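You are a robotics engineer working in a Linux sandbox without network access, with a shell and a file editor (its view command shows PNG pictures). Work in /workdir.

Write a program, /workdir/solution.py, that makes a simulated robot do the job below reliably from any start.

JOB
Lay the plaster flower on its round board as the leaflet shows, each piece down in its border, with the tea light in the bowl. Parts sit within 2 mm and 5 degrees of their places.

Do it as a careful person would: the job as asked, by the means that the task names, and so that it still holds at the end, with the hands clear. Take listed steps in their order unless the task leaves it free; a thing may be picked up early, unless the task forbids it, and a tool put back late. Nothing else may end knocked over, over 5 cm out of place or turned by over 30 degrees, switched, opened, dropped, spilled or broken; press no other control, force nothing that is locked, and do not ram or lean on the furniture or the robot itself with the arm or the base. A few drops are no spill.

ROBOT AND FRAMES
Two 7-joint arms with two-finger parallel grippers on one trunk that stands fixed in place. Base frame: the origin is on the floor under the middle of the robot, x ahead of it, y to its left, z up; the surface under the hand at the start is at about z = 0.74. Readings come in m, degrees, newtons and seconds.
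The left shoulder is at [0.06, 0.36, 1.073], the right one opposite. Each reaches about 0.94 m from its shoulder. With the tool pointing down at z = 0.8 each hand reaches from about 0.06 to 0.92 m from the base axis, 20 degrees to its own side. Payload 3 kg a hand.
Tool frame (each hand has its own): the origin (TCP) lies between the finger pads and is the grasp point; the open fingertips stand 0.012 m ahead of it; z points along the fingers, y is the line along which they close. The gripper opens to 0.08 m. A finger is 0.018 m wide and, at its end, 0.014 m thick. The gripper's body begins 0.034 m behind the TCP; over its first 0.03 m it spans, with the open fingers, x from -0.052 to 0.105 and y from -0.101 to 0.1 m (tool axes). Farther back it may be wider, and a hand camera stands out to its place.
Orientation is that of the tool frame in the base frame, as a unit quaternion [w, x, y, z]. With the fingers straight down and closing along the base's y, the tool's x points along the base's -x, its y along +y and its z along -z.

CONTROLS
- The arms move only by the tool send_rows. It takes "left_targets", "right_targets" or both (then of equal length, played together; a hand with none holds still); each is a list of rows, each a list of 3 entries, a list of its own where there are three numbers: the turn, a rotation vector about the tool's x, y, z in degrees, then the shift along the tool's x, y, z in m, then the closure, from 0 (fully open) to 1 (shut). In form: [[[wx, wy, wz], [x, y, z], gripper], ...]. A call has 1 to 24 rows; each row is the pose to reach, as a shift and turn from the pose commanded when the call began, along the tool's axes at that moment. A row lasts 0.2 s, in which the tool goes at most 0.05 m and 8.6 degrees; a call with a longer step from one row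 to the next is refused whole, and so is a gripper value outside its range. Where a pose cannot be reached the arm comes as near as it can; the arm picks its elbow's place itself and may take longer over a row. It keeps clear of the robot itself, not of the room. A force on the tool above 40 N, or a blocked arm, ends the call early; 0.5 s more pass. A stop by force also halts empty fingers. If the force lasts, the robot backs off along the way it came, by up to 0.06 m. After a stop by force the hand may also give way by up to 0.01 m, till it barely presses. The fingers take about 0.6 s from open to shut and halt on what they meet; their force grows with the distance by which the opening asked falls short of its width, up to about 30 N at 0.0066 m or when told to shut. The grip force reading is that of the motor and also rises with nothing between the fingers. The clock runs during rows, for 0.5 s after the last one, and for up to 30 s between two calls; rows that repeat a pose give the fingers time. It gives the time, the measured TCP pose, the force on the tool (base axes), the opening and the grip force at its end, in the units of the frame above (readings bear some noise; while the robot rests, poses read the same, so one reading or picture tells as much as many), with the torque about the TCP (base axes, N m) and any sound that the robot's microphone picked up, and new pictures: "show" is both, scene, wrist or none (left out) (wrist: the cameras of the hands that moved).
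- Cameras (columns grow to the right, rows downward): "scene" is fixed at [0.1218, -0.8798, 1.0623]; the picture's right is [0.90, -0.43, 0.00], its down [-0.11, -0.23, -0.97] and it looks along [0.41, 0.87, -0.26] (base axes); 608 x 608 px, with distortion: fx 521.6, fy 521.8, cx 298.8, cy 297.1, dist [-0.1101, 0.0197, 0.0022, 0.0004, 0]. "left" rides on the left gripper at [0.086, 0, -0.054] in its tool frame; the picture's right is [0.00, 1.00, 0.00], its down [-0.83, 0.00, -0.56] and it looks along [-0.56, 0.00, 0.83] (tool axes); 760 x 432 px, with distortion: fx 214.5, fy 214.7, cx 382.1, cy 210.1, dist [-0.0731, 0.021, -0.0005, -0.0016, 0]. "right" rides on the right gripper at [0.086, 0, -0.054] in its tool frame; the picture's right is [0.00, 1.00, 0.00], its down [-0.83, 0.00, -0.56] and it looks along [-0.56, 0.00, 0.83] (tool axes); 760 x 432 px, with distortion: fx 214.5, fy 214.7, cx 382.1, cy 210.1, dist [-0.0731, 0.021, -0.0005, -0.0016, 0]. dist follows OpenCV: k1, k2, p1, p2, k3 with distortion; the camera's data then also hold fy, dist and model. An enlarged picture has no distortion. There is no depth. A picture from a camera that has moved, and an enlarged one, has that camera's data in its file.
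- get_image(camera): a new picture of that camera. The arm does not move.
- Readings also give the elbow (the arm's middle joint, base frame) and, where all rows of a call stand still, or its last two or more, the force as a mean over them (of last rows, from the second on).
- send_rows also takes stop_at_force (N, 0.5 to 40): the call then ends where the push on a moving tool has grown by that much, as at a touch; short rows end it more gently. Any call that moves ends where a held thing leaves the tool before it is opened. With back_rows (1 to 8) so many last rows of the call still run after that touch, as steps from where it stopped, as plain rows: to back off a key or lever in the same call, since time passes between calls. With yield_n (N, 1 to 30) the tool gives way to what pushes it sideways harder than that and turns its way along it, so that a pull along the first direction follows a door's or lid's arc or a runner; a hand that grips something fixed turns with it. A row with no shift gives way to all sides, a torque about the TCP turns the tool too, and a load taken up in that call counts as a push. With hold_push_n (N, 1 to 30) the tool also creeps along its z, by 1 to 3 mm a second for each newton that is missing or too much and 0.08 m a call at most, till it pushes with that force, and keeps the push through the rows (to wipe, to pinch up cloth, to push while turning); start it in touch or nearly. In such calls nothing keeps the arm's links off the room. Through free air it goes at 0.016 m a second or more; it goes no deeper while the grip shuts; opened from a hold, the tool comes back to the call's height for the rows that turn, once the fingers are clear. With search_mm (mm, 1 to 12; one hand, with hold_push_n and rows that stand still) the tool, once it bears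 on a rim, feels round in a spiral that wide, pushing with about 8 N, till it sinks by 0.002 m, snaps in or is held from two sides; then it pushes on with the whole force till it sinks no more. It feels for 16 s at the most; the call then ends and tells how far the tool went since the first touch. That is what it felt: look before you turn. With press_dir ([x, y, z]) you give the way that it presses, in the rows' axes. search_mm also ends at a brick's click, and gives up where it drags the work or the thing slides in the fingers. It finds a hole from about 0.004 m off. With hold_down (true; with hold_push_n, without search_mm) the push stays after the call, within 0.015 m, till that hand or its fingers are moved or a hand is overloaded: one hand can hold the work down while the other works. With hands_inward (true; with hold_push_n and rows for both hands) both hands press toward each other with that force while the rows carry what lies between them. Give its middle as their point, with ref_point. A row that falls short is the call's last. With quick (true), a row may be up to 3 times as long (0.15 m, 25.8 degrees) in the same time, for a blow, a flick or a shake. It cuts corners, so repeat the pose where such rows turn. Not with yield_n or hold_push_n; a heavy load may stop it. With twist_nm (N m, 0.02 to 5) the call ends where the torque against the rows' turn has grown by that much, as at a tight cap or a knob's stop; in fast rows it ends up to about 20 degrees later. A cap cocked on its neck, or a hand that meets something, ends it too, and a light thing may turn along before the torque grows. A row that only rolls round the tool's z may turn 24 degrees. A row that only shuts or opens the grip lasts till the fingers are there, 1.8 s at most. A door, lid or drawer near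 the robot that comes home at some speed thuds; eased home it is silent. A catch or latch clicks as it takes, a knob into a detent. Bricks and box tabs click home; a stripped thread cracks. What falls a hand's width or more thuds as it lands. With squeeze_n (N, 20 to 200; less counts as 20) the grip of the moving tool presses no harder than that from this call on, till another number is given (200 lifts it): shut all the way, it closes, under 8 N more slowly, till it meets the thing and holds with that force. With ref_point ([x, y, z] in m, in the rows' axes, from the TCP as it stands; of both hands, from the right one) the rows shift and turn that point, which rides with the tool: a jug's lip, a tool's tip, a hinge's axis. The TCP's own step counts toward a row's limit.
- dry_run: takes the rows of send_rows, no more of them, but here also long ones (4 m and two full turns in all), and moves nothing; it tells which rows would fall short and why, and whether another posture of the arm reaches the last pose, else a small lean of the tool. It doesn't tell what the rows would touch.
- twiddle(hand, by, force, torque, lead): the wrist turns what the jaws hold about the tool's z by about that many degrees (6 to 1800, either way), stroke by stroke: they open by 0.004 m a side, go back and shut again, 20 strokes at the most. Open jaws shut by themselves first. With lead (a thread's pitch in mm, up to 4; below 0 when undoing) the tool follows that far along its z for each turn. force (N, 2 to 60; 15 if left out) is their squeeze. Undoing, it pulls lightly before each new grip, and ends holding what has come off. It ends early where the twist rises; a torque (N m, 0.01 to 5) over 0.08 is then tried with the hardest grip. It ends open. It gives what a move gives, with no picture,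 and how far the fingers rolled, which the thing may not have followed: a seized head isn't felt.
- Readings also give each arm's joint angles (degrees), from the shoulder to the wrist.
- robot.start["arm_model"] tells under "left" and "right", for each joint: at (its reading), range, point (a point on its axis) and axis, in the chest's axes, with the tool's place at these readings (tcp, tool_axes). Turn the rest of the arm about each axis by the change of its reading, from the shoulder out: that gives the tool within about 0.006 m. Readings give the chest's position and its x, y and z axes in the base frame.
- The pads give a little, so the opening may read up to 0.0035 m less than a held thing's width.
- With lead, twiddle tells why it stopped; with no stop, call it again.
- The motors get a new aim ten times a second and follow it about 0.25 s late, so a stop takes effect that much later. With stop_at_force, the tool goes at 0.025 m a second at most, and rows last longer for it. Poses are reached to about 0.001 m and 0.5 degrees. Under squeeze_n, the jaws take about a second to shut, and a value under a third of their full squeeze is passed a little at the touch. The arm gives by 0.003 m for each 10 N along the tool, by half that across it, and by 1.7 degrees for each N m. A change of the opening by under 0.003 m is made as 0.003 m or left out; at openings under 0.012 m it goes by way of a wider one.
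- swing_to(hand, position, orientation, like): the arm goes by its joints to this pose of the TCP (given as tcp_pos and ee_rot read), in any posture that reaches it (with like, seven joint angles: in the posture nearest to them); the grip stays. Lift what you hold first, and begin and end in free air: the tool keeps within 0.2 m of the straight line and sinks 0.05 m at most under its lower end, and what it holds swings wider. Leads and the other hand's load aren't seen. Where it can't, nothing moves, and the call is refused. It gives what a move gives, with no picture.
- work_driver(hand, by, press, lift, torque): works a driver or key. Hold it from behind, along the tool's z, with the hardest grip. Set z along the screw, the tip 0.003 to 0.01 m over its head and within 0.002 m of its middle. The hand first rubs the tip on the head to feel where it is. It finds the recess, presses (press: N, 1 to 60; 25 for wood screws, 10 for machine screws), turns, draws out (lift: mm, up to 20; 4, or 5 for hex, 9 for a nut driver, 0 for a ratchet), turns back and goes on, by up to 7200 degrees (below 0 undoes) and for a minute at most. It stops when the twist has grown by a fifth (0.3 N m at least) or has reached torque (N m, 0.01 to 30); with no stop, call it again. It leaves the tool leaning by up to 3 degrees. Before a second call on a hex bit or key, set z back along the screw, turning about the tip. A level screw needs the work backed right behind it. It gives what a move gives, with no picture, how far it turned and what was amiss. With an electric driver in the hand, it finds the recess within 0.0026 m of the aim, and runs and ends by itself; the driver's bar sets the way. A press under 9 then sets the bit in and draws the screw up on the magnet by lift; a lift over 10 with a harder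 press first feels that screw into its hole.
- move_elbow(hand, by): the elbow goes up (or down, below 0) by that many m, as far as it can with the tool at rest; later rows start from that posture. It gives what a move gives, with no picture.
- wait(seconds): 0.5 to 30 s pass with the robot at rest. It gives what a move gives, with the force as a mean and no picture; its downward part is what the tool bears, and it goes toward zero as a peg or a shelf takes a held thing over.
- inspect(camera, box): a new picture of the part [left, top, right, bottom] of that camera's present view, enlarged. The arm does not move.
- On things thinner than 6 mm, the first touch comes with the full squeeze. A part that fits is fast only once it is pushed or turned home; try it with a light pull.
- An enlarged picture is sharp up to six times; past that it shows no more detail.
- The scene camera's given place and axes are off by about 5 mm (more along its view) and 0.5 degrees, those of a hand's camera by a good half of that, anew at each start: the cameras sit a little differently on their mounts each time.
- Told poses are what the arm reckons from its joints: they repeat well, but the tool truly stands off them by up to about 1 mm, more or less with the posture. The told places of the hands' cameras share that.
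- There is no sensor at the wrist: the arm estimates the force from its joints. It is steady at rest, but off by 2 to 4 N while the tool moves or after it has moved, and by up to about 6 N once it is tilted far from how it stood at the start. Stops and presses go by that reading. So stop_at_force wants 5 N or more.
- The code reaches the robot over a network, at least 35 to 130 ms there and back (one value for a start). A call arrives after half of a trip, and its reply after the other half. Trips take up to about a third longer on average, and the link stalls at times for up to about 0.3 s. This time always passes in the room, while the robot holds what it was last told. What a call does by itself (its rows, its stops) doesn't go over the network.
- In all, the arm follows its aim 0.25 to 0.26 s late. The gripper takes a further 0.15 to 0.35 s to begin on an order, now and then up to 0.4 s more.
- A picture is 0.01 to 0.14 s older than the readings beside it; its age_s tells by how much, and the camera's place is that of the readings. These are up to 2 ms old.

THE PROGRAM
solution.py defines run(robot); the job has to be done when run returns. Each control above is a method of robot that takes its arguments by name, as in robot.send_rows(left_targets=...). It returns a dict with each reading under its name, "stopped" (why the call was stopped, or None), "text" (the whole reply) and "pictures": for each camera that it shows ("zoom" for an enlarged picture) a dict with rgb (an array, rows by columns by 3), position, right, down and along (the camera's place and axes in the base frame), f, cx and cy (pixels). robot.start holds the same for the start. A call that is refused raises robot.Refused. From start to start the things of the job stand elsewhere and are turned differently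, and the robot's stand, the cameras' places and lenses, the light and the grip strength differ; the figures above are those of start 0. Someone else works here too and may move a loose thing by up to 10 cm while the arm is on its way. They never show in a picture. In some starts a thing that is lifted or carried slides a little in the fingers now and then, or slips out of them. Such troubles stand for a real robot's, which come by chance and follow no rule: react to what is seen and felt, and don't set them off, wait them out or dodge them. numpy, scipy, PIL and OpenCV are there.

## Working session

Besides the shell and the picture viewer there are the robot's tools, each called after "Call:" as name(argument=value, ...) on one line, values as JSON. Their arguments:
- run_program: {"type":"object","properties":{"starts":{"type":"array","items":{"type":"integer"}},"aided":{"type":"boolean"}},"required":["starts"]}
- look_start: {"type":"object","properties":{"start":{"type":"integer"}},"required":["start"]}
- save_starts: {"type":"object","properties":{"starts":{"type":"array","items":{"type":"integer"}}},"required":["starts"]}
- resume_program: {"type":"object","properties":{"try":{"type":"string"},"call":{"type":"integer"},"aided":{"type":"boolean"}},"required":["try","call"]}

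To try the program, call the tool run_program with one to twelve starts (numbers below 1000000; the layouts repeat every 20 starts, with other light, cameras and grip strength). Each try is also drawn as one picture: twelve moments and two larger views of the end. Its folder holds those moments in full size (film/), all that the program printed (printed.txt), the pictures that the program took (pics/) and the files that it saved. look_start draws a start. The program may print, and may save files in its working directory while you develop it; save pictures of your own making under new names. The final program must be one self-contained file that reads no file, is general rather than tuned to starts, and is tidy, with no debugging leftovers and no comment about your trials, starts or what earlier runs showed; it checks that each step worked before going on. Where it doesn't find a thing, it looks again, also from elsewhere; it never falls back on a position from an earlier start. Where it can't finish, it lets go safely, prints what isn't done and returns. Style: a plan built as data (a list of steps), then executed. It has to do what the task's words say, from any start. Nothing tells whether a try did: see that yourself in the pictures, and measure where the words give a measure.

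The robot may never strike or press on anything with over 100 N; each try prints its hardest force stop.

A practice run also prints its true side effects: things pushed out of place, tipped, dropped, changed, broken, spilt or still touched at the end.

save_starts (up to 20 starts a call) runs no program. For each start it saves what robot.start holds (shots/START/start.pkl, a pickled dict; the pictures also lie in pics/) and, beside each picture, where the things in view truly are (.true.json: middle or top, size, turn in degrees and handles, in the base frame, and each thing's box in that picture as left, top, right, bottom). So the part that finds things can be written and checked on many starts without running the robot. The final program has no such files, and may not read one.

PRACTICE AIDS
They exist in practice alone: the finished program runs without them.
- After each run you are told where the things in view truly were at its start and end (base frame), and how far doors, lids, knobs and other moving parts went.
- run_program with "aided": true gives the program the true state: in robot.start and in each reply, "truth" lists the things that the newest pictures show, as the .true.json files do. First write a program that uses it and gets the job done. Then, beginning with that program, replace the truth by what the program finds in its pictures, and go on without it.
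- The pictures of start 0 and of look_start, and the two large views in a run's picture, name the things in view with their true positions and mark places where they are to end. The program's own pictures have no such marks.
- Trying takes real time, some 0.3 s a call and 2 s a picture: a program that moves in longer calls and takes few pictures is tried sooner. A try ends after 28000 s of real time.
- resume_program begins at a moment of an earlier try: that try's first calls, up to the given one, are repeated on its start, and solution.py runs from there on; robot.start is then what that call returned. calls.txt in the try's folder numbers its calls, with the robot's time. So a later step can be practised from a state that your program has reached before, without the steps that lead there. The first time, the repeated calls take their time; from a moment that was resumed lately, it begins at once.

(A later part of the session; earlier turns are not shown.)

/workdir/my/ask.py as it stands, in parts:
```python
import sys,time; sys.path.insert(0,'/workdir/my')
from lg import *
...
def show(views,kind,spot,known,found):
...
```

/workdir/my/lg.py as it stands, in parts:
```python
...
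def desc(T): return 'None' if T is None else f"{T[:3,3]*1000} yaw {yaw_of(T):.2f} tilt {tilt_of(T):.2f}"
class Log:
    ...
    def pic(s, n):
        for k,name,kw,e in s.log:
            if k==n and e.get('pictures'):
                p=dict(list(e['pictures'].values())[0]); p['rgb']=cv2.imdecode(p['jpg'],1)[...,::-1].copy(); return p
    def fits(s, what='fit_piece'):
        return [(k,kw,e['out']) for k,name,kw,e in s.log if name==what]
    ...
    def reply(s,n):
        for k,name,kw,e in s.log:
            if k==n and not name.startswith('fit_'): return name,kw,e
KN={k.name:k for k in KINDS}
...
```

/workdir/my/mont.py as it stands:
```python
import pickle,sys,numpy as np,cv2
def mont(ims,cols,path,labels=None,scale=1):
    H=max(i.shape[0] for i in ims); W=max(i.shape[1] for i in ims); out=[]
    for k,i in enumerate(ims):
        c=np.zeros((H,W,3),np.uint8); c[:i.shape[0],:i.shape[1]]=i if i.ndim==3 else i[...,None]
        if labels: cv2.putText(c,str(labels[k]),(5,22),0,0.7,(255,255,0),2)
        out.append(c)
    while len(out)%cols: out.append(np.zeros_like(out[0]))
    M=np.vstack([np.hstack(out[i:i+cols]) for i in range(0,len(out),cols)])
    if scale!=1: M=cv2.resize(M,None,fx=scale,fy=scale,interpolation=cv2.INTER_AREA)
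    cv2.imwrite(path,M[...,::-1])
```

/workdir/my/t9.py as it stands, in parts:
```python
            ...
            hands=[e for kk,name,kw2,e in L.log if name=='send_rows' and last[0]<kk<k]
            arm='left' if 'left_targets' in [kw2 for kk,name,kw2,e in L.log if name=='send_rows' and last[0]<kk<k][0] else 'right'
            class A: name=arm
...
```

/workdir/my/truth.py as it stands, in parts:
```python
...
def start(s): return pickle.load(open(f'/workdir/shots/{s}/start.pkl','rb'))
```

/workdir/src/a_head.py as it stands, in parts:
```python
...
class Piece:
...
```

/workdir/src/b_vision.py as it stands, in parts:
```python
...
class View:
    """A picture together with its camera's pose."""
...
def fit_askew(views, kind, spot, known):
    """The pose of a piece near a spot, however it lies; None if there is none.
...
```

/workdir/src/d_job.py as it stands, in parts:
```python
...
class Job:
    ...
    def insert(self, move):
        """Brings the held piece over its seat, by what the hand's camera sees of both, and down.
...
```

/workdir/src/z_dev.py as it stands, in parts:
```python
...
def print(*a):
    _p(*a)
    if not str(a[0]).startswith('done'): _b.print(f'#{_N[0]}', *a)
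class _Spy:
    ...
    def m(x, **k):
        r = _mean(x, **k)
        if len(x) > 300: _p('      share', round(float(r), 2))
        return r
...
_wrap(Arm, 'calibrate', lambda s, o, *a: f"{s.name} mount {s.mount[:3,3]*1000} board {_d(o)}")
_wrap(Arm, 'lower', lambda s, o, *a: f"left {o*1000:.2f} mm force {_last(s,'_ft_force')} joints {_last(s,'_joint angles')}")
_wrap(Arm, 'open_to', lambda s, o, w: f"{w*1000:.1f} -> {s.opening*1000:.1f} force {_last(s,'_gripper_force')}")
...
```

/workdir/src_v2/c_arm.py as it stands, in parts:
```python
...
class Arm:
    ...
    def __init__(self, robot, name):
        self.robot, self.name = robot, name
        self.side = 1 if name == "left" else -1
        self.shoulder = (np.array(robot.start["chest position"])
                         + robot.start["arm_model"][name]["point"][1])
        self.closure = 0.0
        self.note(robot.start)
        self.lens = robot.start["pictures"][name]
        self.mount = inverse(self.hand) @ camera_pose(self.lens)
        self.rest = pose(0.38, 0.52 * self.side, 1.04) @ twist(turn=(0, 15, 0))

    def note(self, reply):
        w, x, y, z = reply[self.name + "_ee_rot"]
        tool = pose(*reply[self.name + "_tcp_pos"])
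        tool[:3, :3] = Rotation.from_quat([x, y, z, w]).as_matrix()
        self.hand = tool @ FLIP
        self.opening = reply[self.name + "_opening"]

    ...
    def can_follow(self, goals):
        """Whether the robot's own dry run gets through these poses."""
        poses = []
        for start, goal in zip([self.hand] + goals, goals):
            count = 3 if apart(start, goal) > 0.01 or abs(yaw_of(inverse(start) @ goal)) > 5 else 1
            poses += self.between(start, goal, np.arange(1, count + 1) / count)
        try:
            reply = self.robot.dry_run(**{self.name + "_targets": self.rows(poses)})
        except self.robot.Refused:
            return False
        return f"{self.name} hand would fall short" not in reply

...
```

Call:
run_program(starts=[20,22,25])

```text
start 20: the program ran to its end; ended at 2164 s after 1092 calls; force stops 0; side effects: none; picture: runs/014_start20/film.png
truly, at the start (base frame, m): flower board middle [0.541, -0.016, 0.749], turned -93.0 degrees; pink plaster petal middle [0.469, 0.254, 0.749], turned -9.0 degrees; orange plaster petal middle [0.689, -0.3, 0.749], turned 77.0 degrees; pink plaster petal middle [0.582, 0.348, 0.749], turned 80.0 degrees; orange plaster petal middle [0.424, -0.293, 0.749], turned -168.0 degrees; pink plaster petal middle [0.671, 0.23, 0.749], turned 142.0 degrees; orange plaster petal middle [0.392, -0.387, 0.749], turned 83.0 degrees; green plaster leaf middle [0.349, -0.17, 0.749], turned 109.0 degrees; yellow plaster leaf middle [0.347, 0.206, 0.749], turned 80.0 degrees; green plaster leaf middle [0.484, -0.377, 0.749], turned -82.0 degrees; yellow plaster leaf middle [0.591, 0.219, 0.749], turned 29.0 degrees; green plaster leaf middle [0.66, -0.385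, 0.749], turned 17.0 degrees; yellow plaster leaf middle [0.445, 0.348, 0.749], turned -166.0 degrees; lamp bowl middle [0.713, 0.443, 0.751], turned 150.0 degrees; tea light middle [0.58, -0.29, 0.749], turned 2.0 degrees; leaflet middle [0.845, 0.037, 0.873], turned -93.0 degrees
truly, at the end (base frame, m): flower board middle [0.542, -0.017, 0.749], turned -93.0 degrees; pink plaster petal middle [0.538, -0.088, 0.761], turned -93.0 degrees; orange plaster petal middle [0.545, 0.054, 0.761], turned 87.0 degrees; pink plaster petal middle [0.605, 0.014, 0.761], turned 25.0 degrees; orange plaster petal middle [0.478, -0.049, 0.761], turned -153.0 degrees; pink plaster petal middle [0.482, 0.022, 0.761], turned 147.0 degrees; orange plaster petal middle [0.601, -0.056, 0.761], turned -33.0 degrees; green plaster leaf middle [0.592, -0.116, 0.761], turned 117.0 degrees; yellow plaster leaf middle [0.482, -0.109, 0.761], turned 57.0 degrees; green plaster leaf middle [0.602, 0.074, 0.761], turned -123.0 degrees; yellow plaster leaf middle [0.651, -0.023, 0.761], turned -4.0 degrees; green plaster leaf middle [0.432, -0.012, 0.761], turned -3.0 degrees; yellow plaster leaf middle [0.492, 0.082, 0.761], turned 117.0 degrees; lamp bowl middle [0.542, -0.017, 0.763], turned 137.0 degrees; tea light middle [0.5, -0.275, 0.759], turned -25.0 degrees
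#56 TIP lamp bowl to 73
#87 TIP pink petal to 73
#160 TIP orange petal to 73
#234 TIP green leaf to 73
#290 a green leaf lies askew
#291 TIP green leaf to 152
#297 trouble: the right arm fell short
#349 a green leaf lies askew
#373 trouble: the right arm fell short
#375 putting it down here: the right arm fell short
#402 trouble: the green leaf isn't where it was
#413 trouble: the right arm fell short
#415 putting it down here: the right arm fell short
#488 TIP yellow leaf to 73
#491 trouble: the fingers met something beside the yellow leaf
#556 TIP tea light to 73
#631 trouble: no tea light is to be seen
#700 trouble: no tea light is to be seen
#767 trouble: no tea light is to be seen
#834 trouble: no tea light is to be seen
#887 trouble: the left arm fell short
#954 trouble: no tea light is to be seen
#1023 trouble: no tea light is to be seen
#1091 trouble: no tea light is to be seen
#1092 not done: put the tea light in the bowl

start 22: the program ran to its end; ended at 2395 s after 1320 calls; force stops 0; side effects: none; picture: runs/014_start22/film.png
truly, at the start (base frame, m): flower board middle [0.421, 0.04, 0.749], turned 84.0 degrees; pink plaster petal middle [0.29, 0.439, 0.749], turned -128.0 degrees; orange plaster petal middle [0.641, -0.288, 0.749], turned -153.0 degrees; pink plaster petal middle [0.239, 0.268, 0.749], turned -82.0 degrees; orange plaster petal middle [0.326, -0.293, 0.749], turned -151.0 degrees; pink plaster petal middle [0.475, 0.347, 0.749], turned 133.0 degrees; orange plaster petal middle [0.368, -0.371, 0.749], turned -163.0 degrees; green plaster leaf middle [0.416, -0.218, 0.749], turned 32.0 degrees; yellow plaster leaf middle [0.347, 0.288, 0.749], turned -57.0 degrees; green plaster leaf middle [0.491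, -0.268, 0.749], turned -60.0 degrees; yellow plaster leaf middle [0.473, 0.246, 0.749], turned -29.0 degrees; green plaster leaf middle [0.507, -0.172, 0.749], turned 10.0 degrees; yellow plaster leaf middle [0.6, 0.36, 0.749], turned 115.0 degrees; lamp bowl middle [0.44, 0.46, 0.751], turned 28.0 degrees; tea light middle [0.582, -0.385, 0.749], turned 86.0 degrees; leaflet middle [0.731, 0.012, 0.873], turned -89.0 degrees
truly, at the end (base frame, m): flower board middle [0.421, 0.04, 0.749], turned 84.0 degrees; pink plaster petal middle [0.356, 0.012, 0.761], turned -156.0 degrees; orange plaster petal middle [0.414, -0.03, 0.761], turned -96.0 degrees; pink plaster petal middle [0.478, -0.001, 0.761], turned -36.0 degrees; orange plaster petal middle [0.485, 0.069, 0.761], turned 24.0 degrees; pink plaster petal middle [0.428, 0.111, 0.761], turned 84.0 degrees; orange plaster petal middle [0.364, 0.082, 0.761], turned 144.0 degrees; green plaster leaf middle [0.357, -0.049, 0.761], turned 54.0 degrees; yellow plaster leaf middle [0.311, 0.051, 0.761], turned -6.0 degrees; green plaster leaf middle [0.376, 0.14, 0.761], turned -66.0 degrees; yellow plaster leaf middle [0.466, -0.06, 0.761], turned -66.0 degrees; green plaster leaf middle [0.529, 0.029, 0.761], turned -6.0 degrees; yellow plaster leaf middle [0.486, 0.13, 0.761], turned 54.0 degrees; lamp bowl middle [0.42, 0.04, 0.763], turned -57.0 degrees; tea light middle [0.521, -0.328, 0.759], turned 82.0 degrees
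#55 TIP lamp bowl to 73
#57 trouble: the fingers met something beside the lamp bowl
#86 TIP pink petal to 73
#166 TIP orange petal to 73
#217 a orange petal lies askew
#296 TIP green leaf to 73
#349 a green leaf lies askew
#350 TIP green leaf to 153
#406 a green leaf lies askew
#473 a green leaf lies askew
#526 a green leaf lies askew
#600 TIP yellow leaf to 73
#655 a yellow leaf lies askew
#730 TIP tea light to 73
#812 trouble: no tea light is to be seen
#890 trouble: no tea light is to be seen
#953 trouble: the left arm fell short
#1014 trouble: the left arm fell short
#1077 trouble: the left arm fell short
#1142 trouble: the left arm fell short
#1205 trouble: the left arm fell short
#1267 trouble: the left arm fell short
#1319 trouble: the left arm fell short
#1320 not done: put the tea light in the bowl

start 25: the program ran to its end; ended at 2457 s after 1349 calls; force stops 0; side effects: none; picture: runs/014_start25/film.png
truly, at the start (base frame, m): flower board middle [0.545, -0.065, 0.749], turned -89.0 degrees; pink plaster petal middle [0.456, 0.18, 0.749], turned 130.0 degrees; orange plaster petal middle [0.442, -0.505, 0.749], turned -159.0 degrees; pink plaster petal middle [0.533, 0.308, 0.749], turned 63.0 degrees; orange plaster petal middle [0.635, -0.298, 0.749], turned -29.0 degrees; pink plaster petal middle [0.592, 0.408, 0.749], turned 55.0 degrees; orange plaster petal middle [0.539, -0.33, 0.749], turned 53.0 degrees; green plaster leaf middle [0.709, -0.424, 0.749], turned 137.0 degrees; yellow plaster leaf middle [0.361, 0.218, 0.749], turned 124.0 degrees; green plaster leaf middle [0.522, -0.409, 0.749], turned 56.0 degrees; yellow plaster leaf middle [0.351, -0.021, 0.749], turned -67.0 degrees; green plaster leaf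 middle [0.618, -0.472, 0.749], turned -110.0 degrees; yellow plaster leaf middle [0.541, 0.161, 0.749], turned -58.0 degrees; lamp bowl middle [0.636, 0.237, 0.751], turned 59.0 degrees; tea light middle [0.381, -0.359, 0.749], turned -160.0 degrees; leaflet middle [0.858, -0.114, 0.873], turned -94.0 degrees
truly, at the end (base frame, m): flower board middle [0.545, -0.065, 0.749], turned -89.0 degrees; pink plaster petal middle [0.483, -0.03, 0.761], turned 150.0 degrees; orange plaster petal middle [0.428, 0.119, 0.749], turned -135.0 degrees; pink plaster petal middle [0.606, -0.028, 0.761], turned 31.0 degrees; orange plaster petal middle [0.606, -0.099, 0.761], turned -29.0 degrees; pink plaster petal middle [0.545, -0.136, 0.761], turned -89.0 degrees; orange plaster petal middle [0.544, 0.006, 0.761], turned 91.0 degrees; green plaster leaf middle [0.709, -0.424, 0.749], turned 137.0 degrees; yellow plaster leaf middle [0.361, 0.218, 0.749], turned 124.0 degrees; green plaster leaf middle [0.522, -0.409, 0.749], turned 56.0 degrees; yellow plaster leaf middle [0.351, -0.021, 0.749], turned -67.0 degrees; green plaster leaf middle [0.618, -0.472, 0.749], turned -110.0 degrees; yellow plaster leaf middle [0.541, 0.161, 0.749], turned -58.0 degrees; lamp bowl middle [0.545, -0.064, 0.763], turned 48.0 degrees; tea light middle [0.381, -0.359, 0.749], turned -160.0 degrees
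#53 TIP lamp bowl to 73
#86 TIP pink petal to 73
#141 a pink petal lies askew
#273 trouble: the left arm fell short
#291 trouble: the right arm was stopped: stopped in row 5 (right hand): the held thing left the tool; the commanded pose is now the measured one
#318 TIP orange petal to 73
#371 a orange petal lies askew
#426 a orange petal lies askew
#434 trouble: the right arm was stopped: stopped in row 5 (right hand): the held thing left the tool; the commanded pose is now the measured one
#483 a orange petal lies askew
#487 trouble: the fingers met something beside the orange petal
#537 a orange petal lies askew
#543 trouble: the right arm was stopped: stopped in row 7 (right hand): the held thing left the tool; the commanded pose is now the measured one
#591 a orange petal lies askew
#645 a orange petal lies askew
#699 a orange petal lies askew
#753 a orange petal lies askew
#809 a orange petal lies askew
#865 a orange petal lies askew
#924 a orange petal lies askew
#980 a orange petal lies askew
#1036 a orange petal lies askew
#1092 a orange petal lies askew
#1148 a orange petal lies askew
#1213 trouble: the left arm fell short
#1280 trouble: the orange petal won't go in
#1301 trouble: the left arm fell short
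#1321 trouble: the left arm fell short
#1341 trouble: the left arm fell short
#1349 not done: lay the orange petals; lay the green leaves; lay the yellow leaves; put the tea light in the bowl
```

```bash
cd /workdir; echo == 20; grep -A200 "TIP tea" runs/014_start20/dev.txt | grep "share\|ASKEW\|mark" | head -9 | cut -c1-150; echo == 22;  grep -A200 "TIP tea" runs/014_start22/dev.txt | grep "share\|ASKEW\|mark" | head -9| cut -c1-150; echo == 25; grep -A400 "TIP orange" runs/014_start25/dev.txt | grep "ASKEW\|choose\|shut_on" | head -24 | sed 's/yaw//g; s/  */ /g; s/\.[0-9][0-9]//g' | cut -c1-230
```

```text
== 20
      share 0.25
   #612 ASKEW tea light 4 spot [ 500.5 -293.5] None
      share 0.54
      share 0.56
   #621 ASKEW tea light 4 spot [290.5  18. ] None
      share -0.51
   #631 ASKEW tea light 4 spot [157.  817.5] None
      share 0.27
   #681 ASKEW tea light 4 spot [ 500.5 -294. ] None
== 22
      share 0.3
   #793 ASKEW tea light 4 spot [ 531.  -339.5] None
      share -0.29
   #803 ASKEW tea light 4 spot [172.75 646.5 ] None
      share -0.42
   #812 ASKEW tea light 4 spot [542.5  807.75] None
      share -0.56
   #871 ASKEW tea light 4 spot [542.5  809.25] None
      share 0.27
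== 25
 #321 t=496.2 shut_on: -> 36.4 force 43.7
 #371 ASKEW orange petal 4 spot [ 436 -493.5 ] [ 435 -494 758] -96 tilt 179
 #372 t=588.7 choose: right orange petal cost 15 RELAY from [ 435 -494 758] -96 tilt 179 to [ 457 -334 779] -82 tilt 106 w 38.0 hand [ 434 -502 759] 87 tilt 25 -> [ 457 -335.6 787] 112 tilt 48
 #375 t=601.4 shut_on: -> 36.5 force 44.1
 #426 ASKEW orange petal 4 spot [ 477 -375] [ 478.3 -376 758] -67 tilt 179
 #430 t=696.8 choose: right orange petal cost 15 RELAY from [ 478.3 -376 758] -67 tilt 179 to [ 428 -455 779.6 ] -56 tilt 106 w 37.7 hand [ 479 -382 760] 100 tilt 25 -> [ 429 -455 786.9 ] 89 tilt 48
 #433 t=709.0 shut_on: -> 36.4 force 44.0
 #435 t=711.7 shut_on: -> 0.0 force 30.5
 #483 ASKEW orange petal 4 spot [ 472 -381. ] [ 473 -381 758] -61 tilt 179
 #484 t=797.4 choose: right orange petal cost 14 RELAY from [ 473 -381 758] -61 tilt 179 to [ 428 -454.8 769] -75 tilt 106 w 38.0 hand [ 471.9 -379.2 760] -61 tilt 25 -> [ 429 -455 773] -73 tilt 48
 #537 ASKEW orange petal 4 spot [ 472 -380] [ 473 -381 758] -61 tilt 179
 #538 t=899.4 choose: right orange petal cost 14 RELAY from [ 473 -381 758] -61 tilt 179 to [ 428 -455 769] -75 tilt 106 w 38.0 hand [ 472. -379 760] -60 tilt 25 -> [ 429 -455 773] -72 tilt 48
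 #542 t=918.5 shut_on: -> 36.5 force 43.9
 #544 t=922.3 shut_on: -> 0.0 force 31.3
 #591 ASKEW orange petal 4 spot [ 476. -396.] [ 476 -396 758.2 ] -59 tilt 179
 #592 t=1006.9 choose: right orange petal cost 15 RELAY from [ 476 -396 758.2 ] -59 tilt 179 to [ 489 -484 779] -66 tilt 107 w 38.1 hand [ 480 -403 760] 119 tilt 25 -> [ 489.5 -485 787] 109 tilt 48
 #595 t=1018.8 shut_on: -> 36.5 force 44.1
 #645 ASKEW orange petal 4 spot [ 501 -521. ] [ 501 -522 758] -71 tilt 179
 #646 t=1114.1 choose: right orange petal cost 15 RELAY from [ 501 -522 758] -71 tilt 179 to [ 428 -485 779] -42 tilt 106 w 38.2 hand [ 502 -529 760] 94 tilt 25 -> [ 429 -485 786] 96 tilt 48
 #649 t=1126.3 shut_on: -> 36.7 force 43.9
 #699 ASKEW orange petal 4 spot [ 440 -520] [ 440 -521 758] -56 tilt 179
 #700 t=1221.2 choose: right orange petal cost 15 RELAY from [ 440 -521 758] -56 tilt 179 to [ 428.7 -425 779] -81 tilt 107 w 38.0 hand [ 444.2 -527 759] 119 tilt 25 -> [ 428 -425 787] 83 tilt 48
 #703 t=1233.7 shut_on: -> 36.5 force 44.2
 #753 ASKEW orange petal 4 spot [ 422.5 -470] [ 420 -471 758] -75 tilt 179
```

```bash
cd /workdir; cat > my/ask2.py <<'E'
import sys,time; sys.path.insert(0,'/workdir/my')
from lg import *
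from ask import show
def cases(run):
    L=Log(run)
    for k,kw,out in L.fits('fit_askew'):
        yield k,(lambda kw=kw:[View(L.pic(n),c) for n,c in zip(kw['ks'],kw['cams'])]),KN[kw['kind']],kw['spot'],[Piece(KN[n],p) for n,p in kw['known']],out
if __name__=='__main__':
    out=[];lab=[]
    for a in sys.argv[1:]:
        run,ks=a.split(':'); refit=ks.endswith('r'); ks=[int(k) for k in ks.rstrip('r').split(',')]
        for k,vs,kind,spot,known,found in cases(run):
            if k in ks:
                views=vs()
                if refit: found=fit_askew(views,kind,spot,known); print(k,desc(found))
                ims=show(views,kind,spot,known,found); out+=ims+[ims[0]*0]*(4-len(ims)); lab+=[k,'','','']
    mont(out,4,'/workdir/my/m.png',lab)
E
python3 - <<'E'
import sys; sys.path.insert(0,'/workdir/my')
from lg import *
for run,ks in (('014_start20',(297,373,413,887)),('014_start22',(953,)),('014_start25',(273,1213,1301))):
    L=Log(run)
    for k in ks:
        n,kw,e=L.reply(k); a='left' if 'left_targets' in kw else 'right'
        t=e['text']; i=t.find('short')
        print(run[-2:],k,a,len(kw[a+'_targets']),'last',np.round(kw[a+'_targets'][-1][0]),np.round(kw[a+'_targets'][-1][1],3),'at',e[a+'_tcp_pos'],e[a+'_joint angles'],'|',t[max(0,i-60):i+160].replace('\n',' ') if i>=0 else '')
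print([ (j) for j in L.start['arm_model']['right']['range']])
E
```

```text
20 297 right 13 last [ -1. -62.  10.] [-0.07  0.03 -0.05] at [0.4819, -0.3687, 0.8085] [159.7, -13.9, -163.9, 149.0, -55.3, 20.7, 118.7] | row 9 (row 9: joint 3, 7 at its end (1 is at the shoulder); short by 0.005 m and 4.0 degrees) right joints allow a turn about the tool's z of: [0.0, -340.0] chest position: [0.0001, -0.0, 1.073] chest axes: [[1.0, 0.0, 0
20 373 right 21 last [ -0.   0. -40.] [-0.08  0.46 -0.  ] at [0.611, 0.0533, 0.8043] [163.8, -98.6, -90.0, 87.7, -98.8, 89.7, 16.1] | w 18 (row 18: joint 1, 2 at its end (1 is at the shoulder); short by 0.016 m and 1.0 degrees) right joints allow a turn about the tool's z of: [100.0, -220.0] chest position: [0.0001, -0.0, 1.073] chest axes: [[1.0, -0.0
20 413 right 20 last [  0.  -0. -40.] [-0.25  0.31 -0.  ] at [0.5987, 0.0602, 0.807] [163.7, -98.6, -89.9, 89.6, -99.1, 89.8, 17.5] | w 17 (row 17: joint 1, 2 at its end (1 is at the shoulder); short by 0.007 m and 1.0 degrees) right joints allow a turn about the tool's z of: [100.0, -220.0] chest position: [0.0, 0.0001, 1.073] chest axes: [[1.0, 0.000
20 887 left 13 last [ 0. -0. 65.] [-0.04  0.06 -0.  ] at [0.2408, 0.0641, 0.8701] [163.8, 98.1, -90.5, 158.2, 92.6, 97.8, -35.9] | w 10 (row 10: joint 1, 2 at its end (1 is at the shoulder); short by 0.004 m and 3.0 degrees) right_tcp_pos: [0.3797, -0.5207, 1.0388] right_ee_rot: [-0.131, -0.001, 0.991, 0.001] right_ft_force: [1.7, -2.5, 1.6] right_t
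22 953 left 13 last [ 0. -0. 65.] [-0.04  0.06  0.  ] at [0.4756, 0.8221, 0.8706] [-163.7, -85.4, 92.3, 105.5, 86.0, 86.2, -103.8] | n: row 2 (row 2: joint 1 at its end (1 is at the shoulder); short by 0.006 m and 5.0 degrees) right_tcp_pos: [0.3798, -0.52, 1.0401] right_ee_rot: [-0.13, 0.0, 0.992, 0.002] right_ft_force: [2.0, -2.1, 1.3] right_torque:
25 273 left 21 last [  0.  -0. 126.] [ 0.24 -0.33 -0.  ] at [0.5647, -0.0756, 0.8054] [163.8, -98.6, -90.6, 93.8, -99.1, 90.0, 7.0] | w 16 (row 16: joint 1, 2 at its end (1 is at the shoulder); short by 0.015 m and 4.0 degrees) right_tcp_pos: [0.38, -0.5209, 1.0395] right_ee_rot: [-0.128, 0.0, 0.992, 0.0] right_ft_force: [-0.5, -0.4, 0.5] right_torque:
25 1213 left 7 last [-1.  1.  0.] [ 0.   -0.    0.02] at [0.4781, -0.1023, 0.7983] [163.8, -99.1, -92.5, 104.2, -99.3, 89.5, 118.6] |  3 (row 3: joint 1, 2, 7 at its end (1 is at the shoulder); short by 0.008 m and 0.0 degrees) right_tcp_pos: [0.379, -0.5192, 1.0412] right_ee_rot: [-0.13, 0.001, 0.991, 0.0] right_ft_force: [-1.1, -0.7, -2.6] right_torq
25 1301 left 7 last [ 0.  0. -0.] [-0.    0.    0.02] at [0.4769, -0.1025, 0.8049] [163.8, -98.6, -92.0, 104.7, -99.1, 90.1, -60.9] | row 1 (row 1: joint 1, 2 at its end (1 is at the shoulder); short by 0.004 m and 0.0 degrees) right_tcp_pos: [0.3789, -0.5191, 1.0408] right_ee_rot: [-0.13, 0.001, 0.991, 0.0] right_ft_force: [-0.4, -1.0, -2.2] right_tor
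[[-164.0, 164.0], [-99.0, 99.0], [-164.0, 164.0], [6.0, 174.0], [-164.0, 164.0], [-33.0, 179.0], [-209.0, 119.0]]
```

```bash
cd /workdir; python3 - <<'E'
import sys,glob; sys.path.insert(0,'/workdir/my')
from lg import *
for d in sorted(glob.glob('runs/01[034]_*')):
    L=Log(d[5:]); s=d[5:]
    for a in ('left','right'):
        J=np.array([[k]+e[a+'_joint angles'] for k,n,kw,e in L.log if a+'_joint angles' in e])
        s+=f" {a[0]} j1 {J[:,1].min():.0f}..{J[:,1].max():.0f} j2 {J[:,2].min():.0f}..{J[:,2].max():.0f} j5 {abs(J[:,5]).max():.0f} j6 {J[:,6].min():.0f}..{J[:,6].max():.0f}"
        if abs(J[:,1]).max()>130: s+=f" WOUND@{J[np.argmax(abs(J[:,1])>130),0]:.0f}"
    print(s)
L=Log('014_start20')
for k,n,kw,e in L.log:
    if 288<k<302 and n=='send_rows': print(k,e['right_tcp_pos'],e['right_joint angles'],e['right_elbow'])
E
python3 my/ask2.py 014_start20:612,621 014_start22:793 014_start25:371
```

```text
010_start28 l j1 -33..31 j2 -24..52 j5 58 j6 -3..73 r j1 -52..20 j2 -24..50 j5 50 j6 0..72
010_start30 l j1 -22..64 j2 -24..69 j5 130 j6 3..73 r j1 -42..69 j2 -34..50 j5 46 j6 -5..79
010_start34 l j1 -145..22 j2 -68..40 j5 88 j6 -2..82 WOUND@138 r j1 -29..81 j2 -38..48 j5 42 j6 -1..82
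010_start35 l j1 -61..25 j2 -24..45 j5 50 j6 -3..73 r j1 -19..55 j2 -30..48 j5 44 j6 -2..77
010_start38 l j1 -32..49 j2 -25..51 j5 38 j6 2..73 r j1 -46..31 j2 -24..46 j5 58 j6 -2..72
010_start39 l j1 -63..36 j2 -29..64 j5 78 j6 12..72 r j1 -55..33 j2 -24..60 j5 65 j6 -4..72
010_start57 l j1 -24..35 j2 -26..62 j5 35 j6 15..74 r j1 -37..36 j2 -24..73 j5 40 j6 0..73
013_start40 l j1 -135..32 j2 -51..52 j5 49 j6 -1..86 WOUND@653 r j1 -59..46 j2 -32..53 j5 61 j6 2..77
013_start41 l j1 -70..32 j2 -32..65 j5 65 j6 2..73 r j1 -134..50 j2 -28..57 j5 68 j6 -3..89 WOUND@375
013_start42 l j1 -72..47 j2 -33..57 j5 66 j6 6..73 r j1 -137..45 j2 -52..58 j5 66 j6 13..87 WOUND@330
013_start43 l j1 -145..21 j2 -25..50 j5 75 j6 6..82 WOUND@334 r j1 -53..34 j2 -26..65 j5 59 j6 16..73
013_start44 l j1 -24..52 j2 -32..61 j5 26 j6 -1..76 r j1 -101..48 j2 -57..61 j5 89 j6 7..74
013_start45 l j1 -24..44 j2 -24..56 j5 34 j6 -1..73 r j1 -27..49 j2 -29..46 j5 29 j6 -1..76
013_start46 l j1 -26..48 j2 -26..49 j5 37 j6 -1..74 r j1 -50..30 j2 -23..69 j5 63 j6 1..72
013_start48 l j1 -37..32 j2 -24..52 j5 58 j6 -3..73 r j1 -52..21 j2 -25..51 j5 50 j6 0..73
014_start20 l j1 -132..164 j2 -68..99 j5 134 j6 -33..118 WOUND@326 r j1 -27..164 j2 -99..55 j5 103 j6 9..113 WOUND@244
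014_start22 l j1 -164..65 j2 -91..64 j5 92 j6 2..118 WOUND@920 r j1 -24..164 j2 -83..76 j5 150 j6 -6..115 WOUND@219
014_start25 l j1 -61..164 j2 -99..62 j5 122 j6 -28..114 WOUND@134 r j1 -93..141 j2 -99..46 j5 132 j6 -14..115 WOUND@517
289 [0.4681, -0.3695, 0.8703] [126.7, 0.2, -128.0, 154.8, 0.5, 25.4, -128.8] [0.1419, -0.361, 1.3891]
292 [0.4348, -0.3271, 0.8179] [132.8, -20.7, -135.2, 142.1, -2.7, 49.9, 27.9] [0.216, -0.4429, 1.3478]
293 [0.4263, -0.3186, 0.8059] [125.7, -22.0, -133.2, 147.8, 21.8, 40.8, 37.0] [0.208, -0.4642, 1.345]
294 [0.4254, -0.3175, 0.7598] [129.5, -31.4, -138.6, 146.3, 16.4, 33.5, 38.0] [0.2399, -0.493, 1.3099]
295 [0.4253, -0.3176, 0.7599] [129.5, -31.4, -138.7, 146.3, 16.5, 33.6, 38.0] [0.2399, -0.493, 1.3099]
296 [0.426, -0.3187, 0.8055] [124.8, -22.3, -132.5, 148.0, 21.8, 40.4, 36.7] [0.208, -0.4661, 1.344]
297 [0.4819, -0.3687, 0.8085] [159.7, -13.9, -163.9, 149.0, -55.3, 20.7, 118.7] [0.211, -0.3911, 1.361]
298 [0.4819, -0.3686, 0.8086] [159.7, -13.9, -163.8, 149.0, -55.2, 20.7, 118.6] [0.211, -0.3911, 1.361]
299 [0.4913, -0.3792, 0.8059] [104.0, -42.1, -121.9, 137.3, -8.4, 42.2, 61.4] [0.1869, -0.5799, 1.278]
300 [0.4914, -0.3796, 0.7599] [109.7, -47.4, -129.2, 135.1, -12.0, 38.1, 61.3] [0.21, -0.591, 1.249]
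301 [0.4914, -0.3796, 0.7599] [109.7, -47.4, -129.2, 135.1, -12.0, 38.0, 61.3] [0.21, -0.591, 1.249]
```

View /workdir/my/m.png

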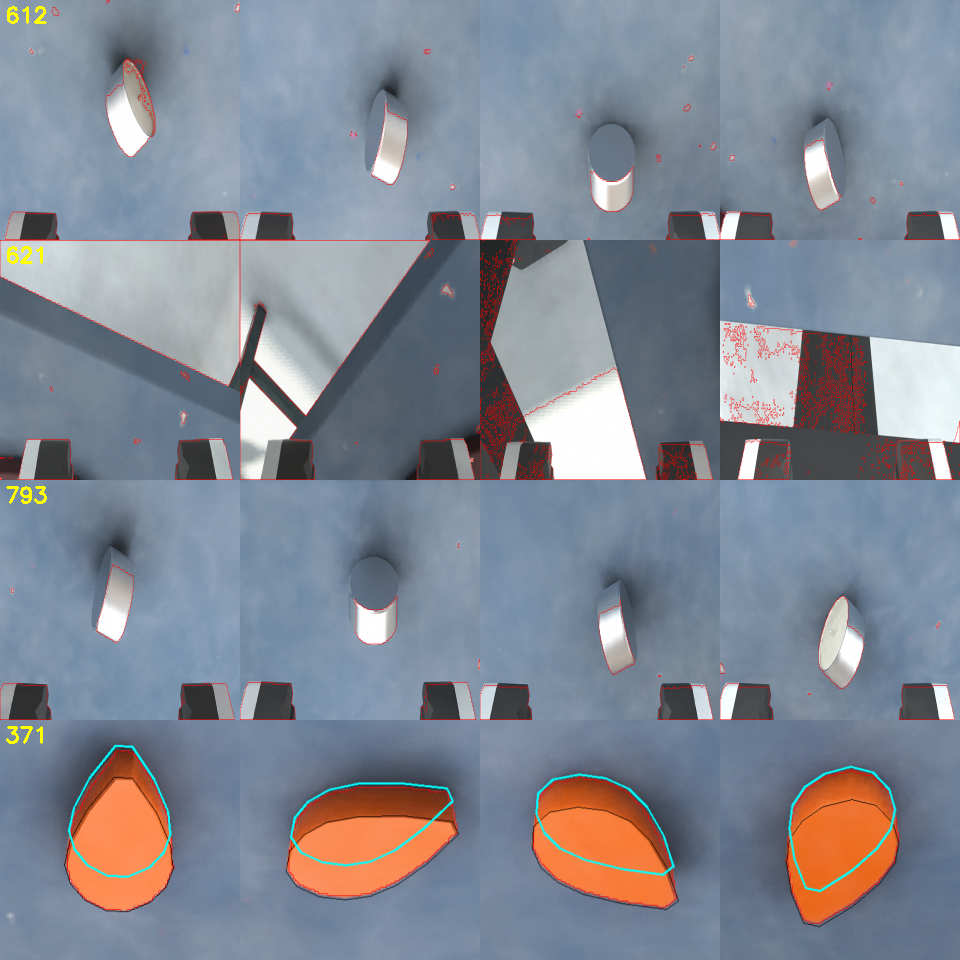

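```bash
cd /workdir; python3 - <<'E'
import sys; sys.path.insert(0,'/workdir/my')
from lg import *
for run,ks in (('014_start20',(490,491)),('014_start22',(56,57)),('014_start25',(486,487))):
    L=Log(run)
    for k in ks:
        n,kw,e=L.reply(k); a='left' if 'left_targets' in kw else 'right'
        print(run[-2:],k,a,len(kw[a+'_targets']),np.round(kw[a+'_targets'][-1][1],3),'at',e[a+'_tcp_pos'],'F',e[a+'_ft_force'],'T',e[a+'_torque'],e[a+'_opening'],(e['stopped'] or '')[:20],e[a+'_joint angles'])
E
grep -h "TIP yellow" -A3 runs/014_start20/dev.txt | cut -c1-120 | tail -2;  grep -h "TIP lamp" -A3 runs/014_start22/dev.txt | cut -c1-120| tail -2; grep -h "#487" runs/014_start25/dev.txt | cut -c1-100; cat runs/014*/dev.txt | grep "lower:" | awk '{print $5}' | sort -n | tail -30 | tr '\n' ' '
```

```text
20 490 left 9 [ 0.05  0.05 -0.02] at [0.439, 0.3459, 0.8046] F [-0.5, -0.2, 0.9] T [-0.13, 0.21, 0.0] 0.0408  [-5.6, 20.4, 20.0, 166.0, 33.9, -33.1, -6.1]
20 491 left 16 [0.02 0.   0.04] at [0.4394, 0.3449, 0.7791] F [-0.7, 0.8, 2.2] T [-0.01, 0.32, 0.13] 0.0408  [33.5, 27.0, -24.1, 166.0, 2.2, -32.8, 26.8]
22 56 left 12 [0.14 0.1  0.25] at [0.4374, 0.4642, 0.8069] F [-0.2, 0.1, 0.6] T [0.06, 0.04, 0.01] 0.0659  [-6.6, 11.0, -7.8, 152.8, 84.0, 22.8, -139.7]
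22 57 left 17 [ 0.02 -0.    0.04] at [0.4367, 0.4644, 0.7762] F [-2.4, 0.7, 0.4] T [0.13, -0.23, 0.17] 0.0659 stopped in row 13 (l [-7.3, 17.3, -7.0, 149.7, 91.9, 23.2, -148.3]
25 486 right 6 [0.01 0.   0.  ] at [0.4713, -0.3796, 0.8062] F [0.1, 0.1, 1.0] T [0.2, 0.1, 0.15] 0.0504  [87.1, -98.6, -100.9, 153.9, -125.5, 105.7, 118.5]
25 487 right 17 [0.02 0.   0.04] at [0.4725, -0.3812, 0.7627] F [1.7, -0.6, 2.0] T [0.32, 0.23, -0.04] 0.0504  [87.4, -98.3, -107.7, 151.5, -130.9, 101.4, 119.0]
trouble: the fingers met something beside the yellow leaf
   #495 t=833.1 look_for: yellow leaf [444.36 347.73 739.04] yaw 13.86 tilt 0.43
   #57 t=80.9 lower: left 14.32 mm force [-2.4, 0.7, 0.4] joints [-7.3, 17.3, -7.0, 149.7, 91.9, 23.2, -148.3]
trouble: the fingers met something beside the lamp bowl
   #487 t=815.2 lower: left 2.44 mm force [1.7, -0.6, 2.0] joints [87.4, -98.3, -107.7, 151.5, -130.
0.70 0.70 0.73 0.73 0.73 0.74 0.74 0.74 0.76 0.76 0.80 0.81 0.84 0.89 0.90 0.90 0.92 1.04 1.06 1.18 1.45 1.55 1.82 2.44 2.71 6.11 14.32 19.17 20.15 28.04 
```

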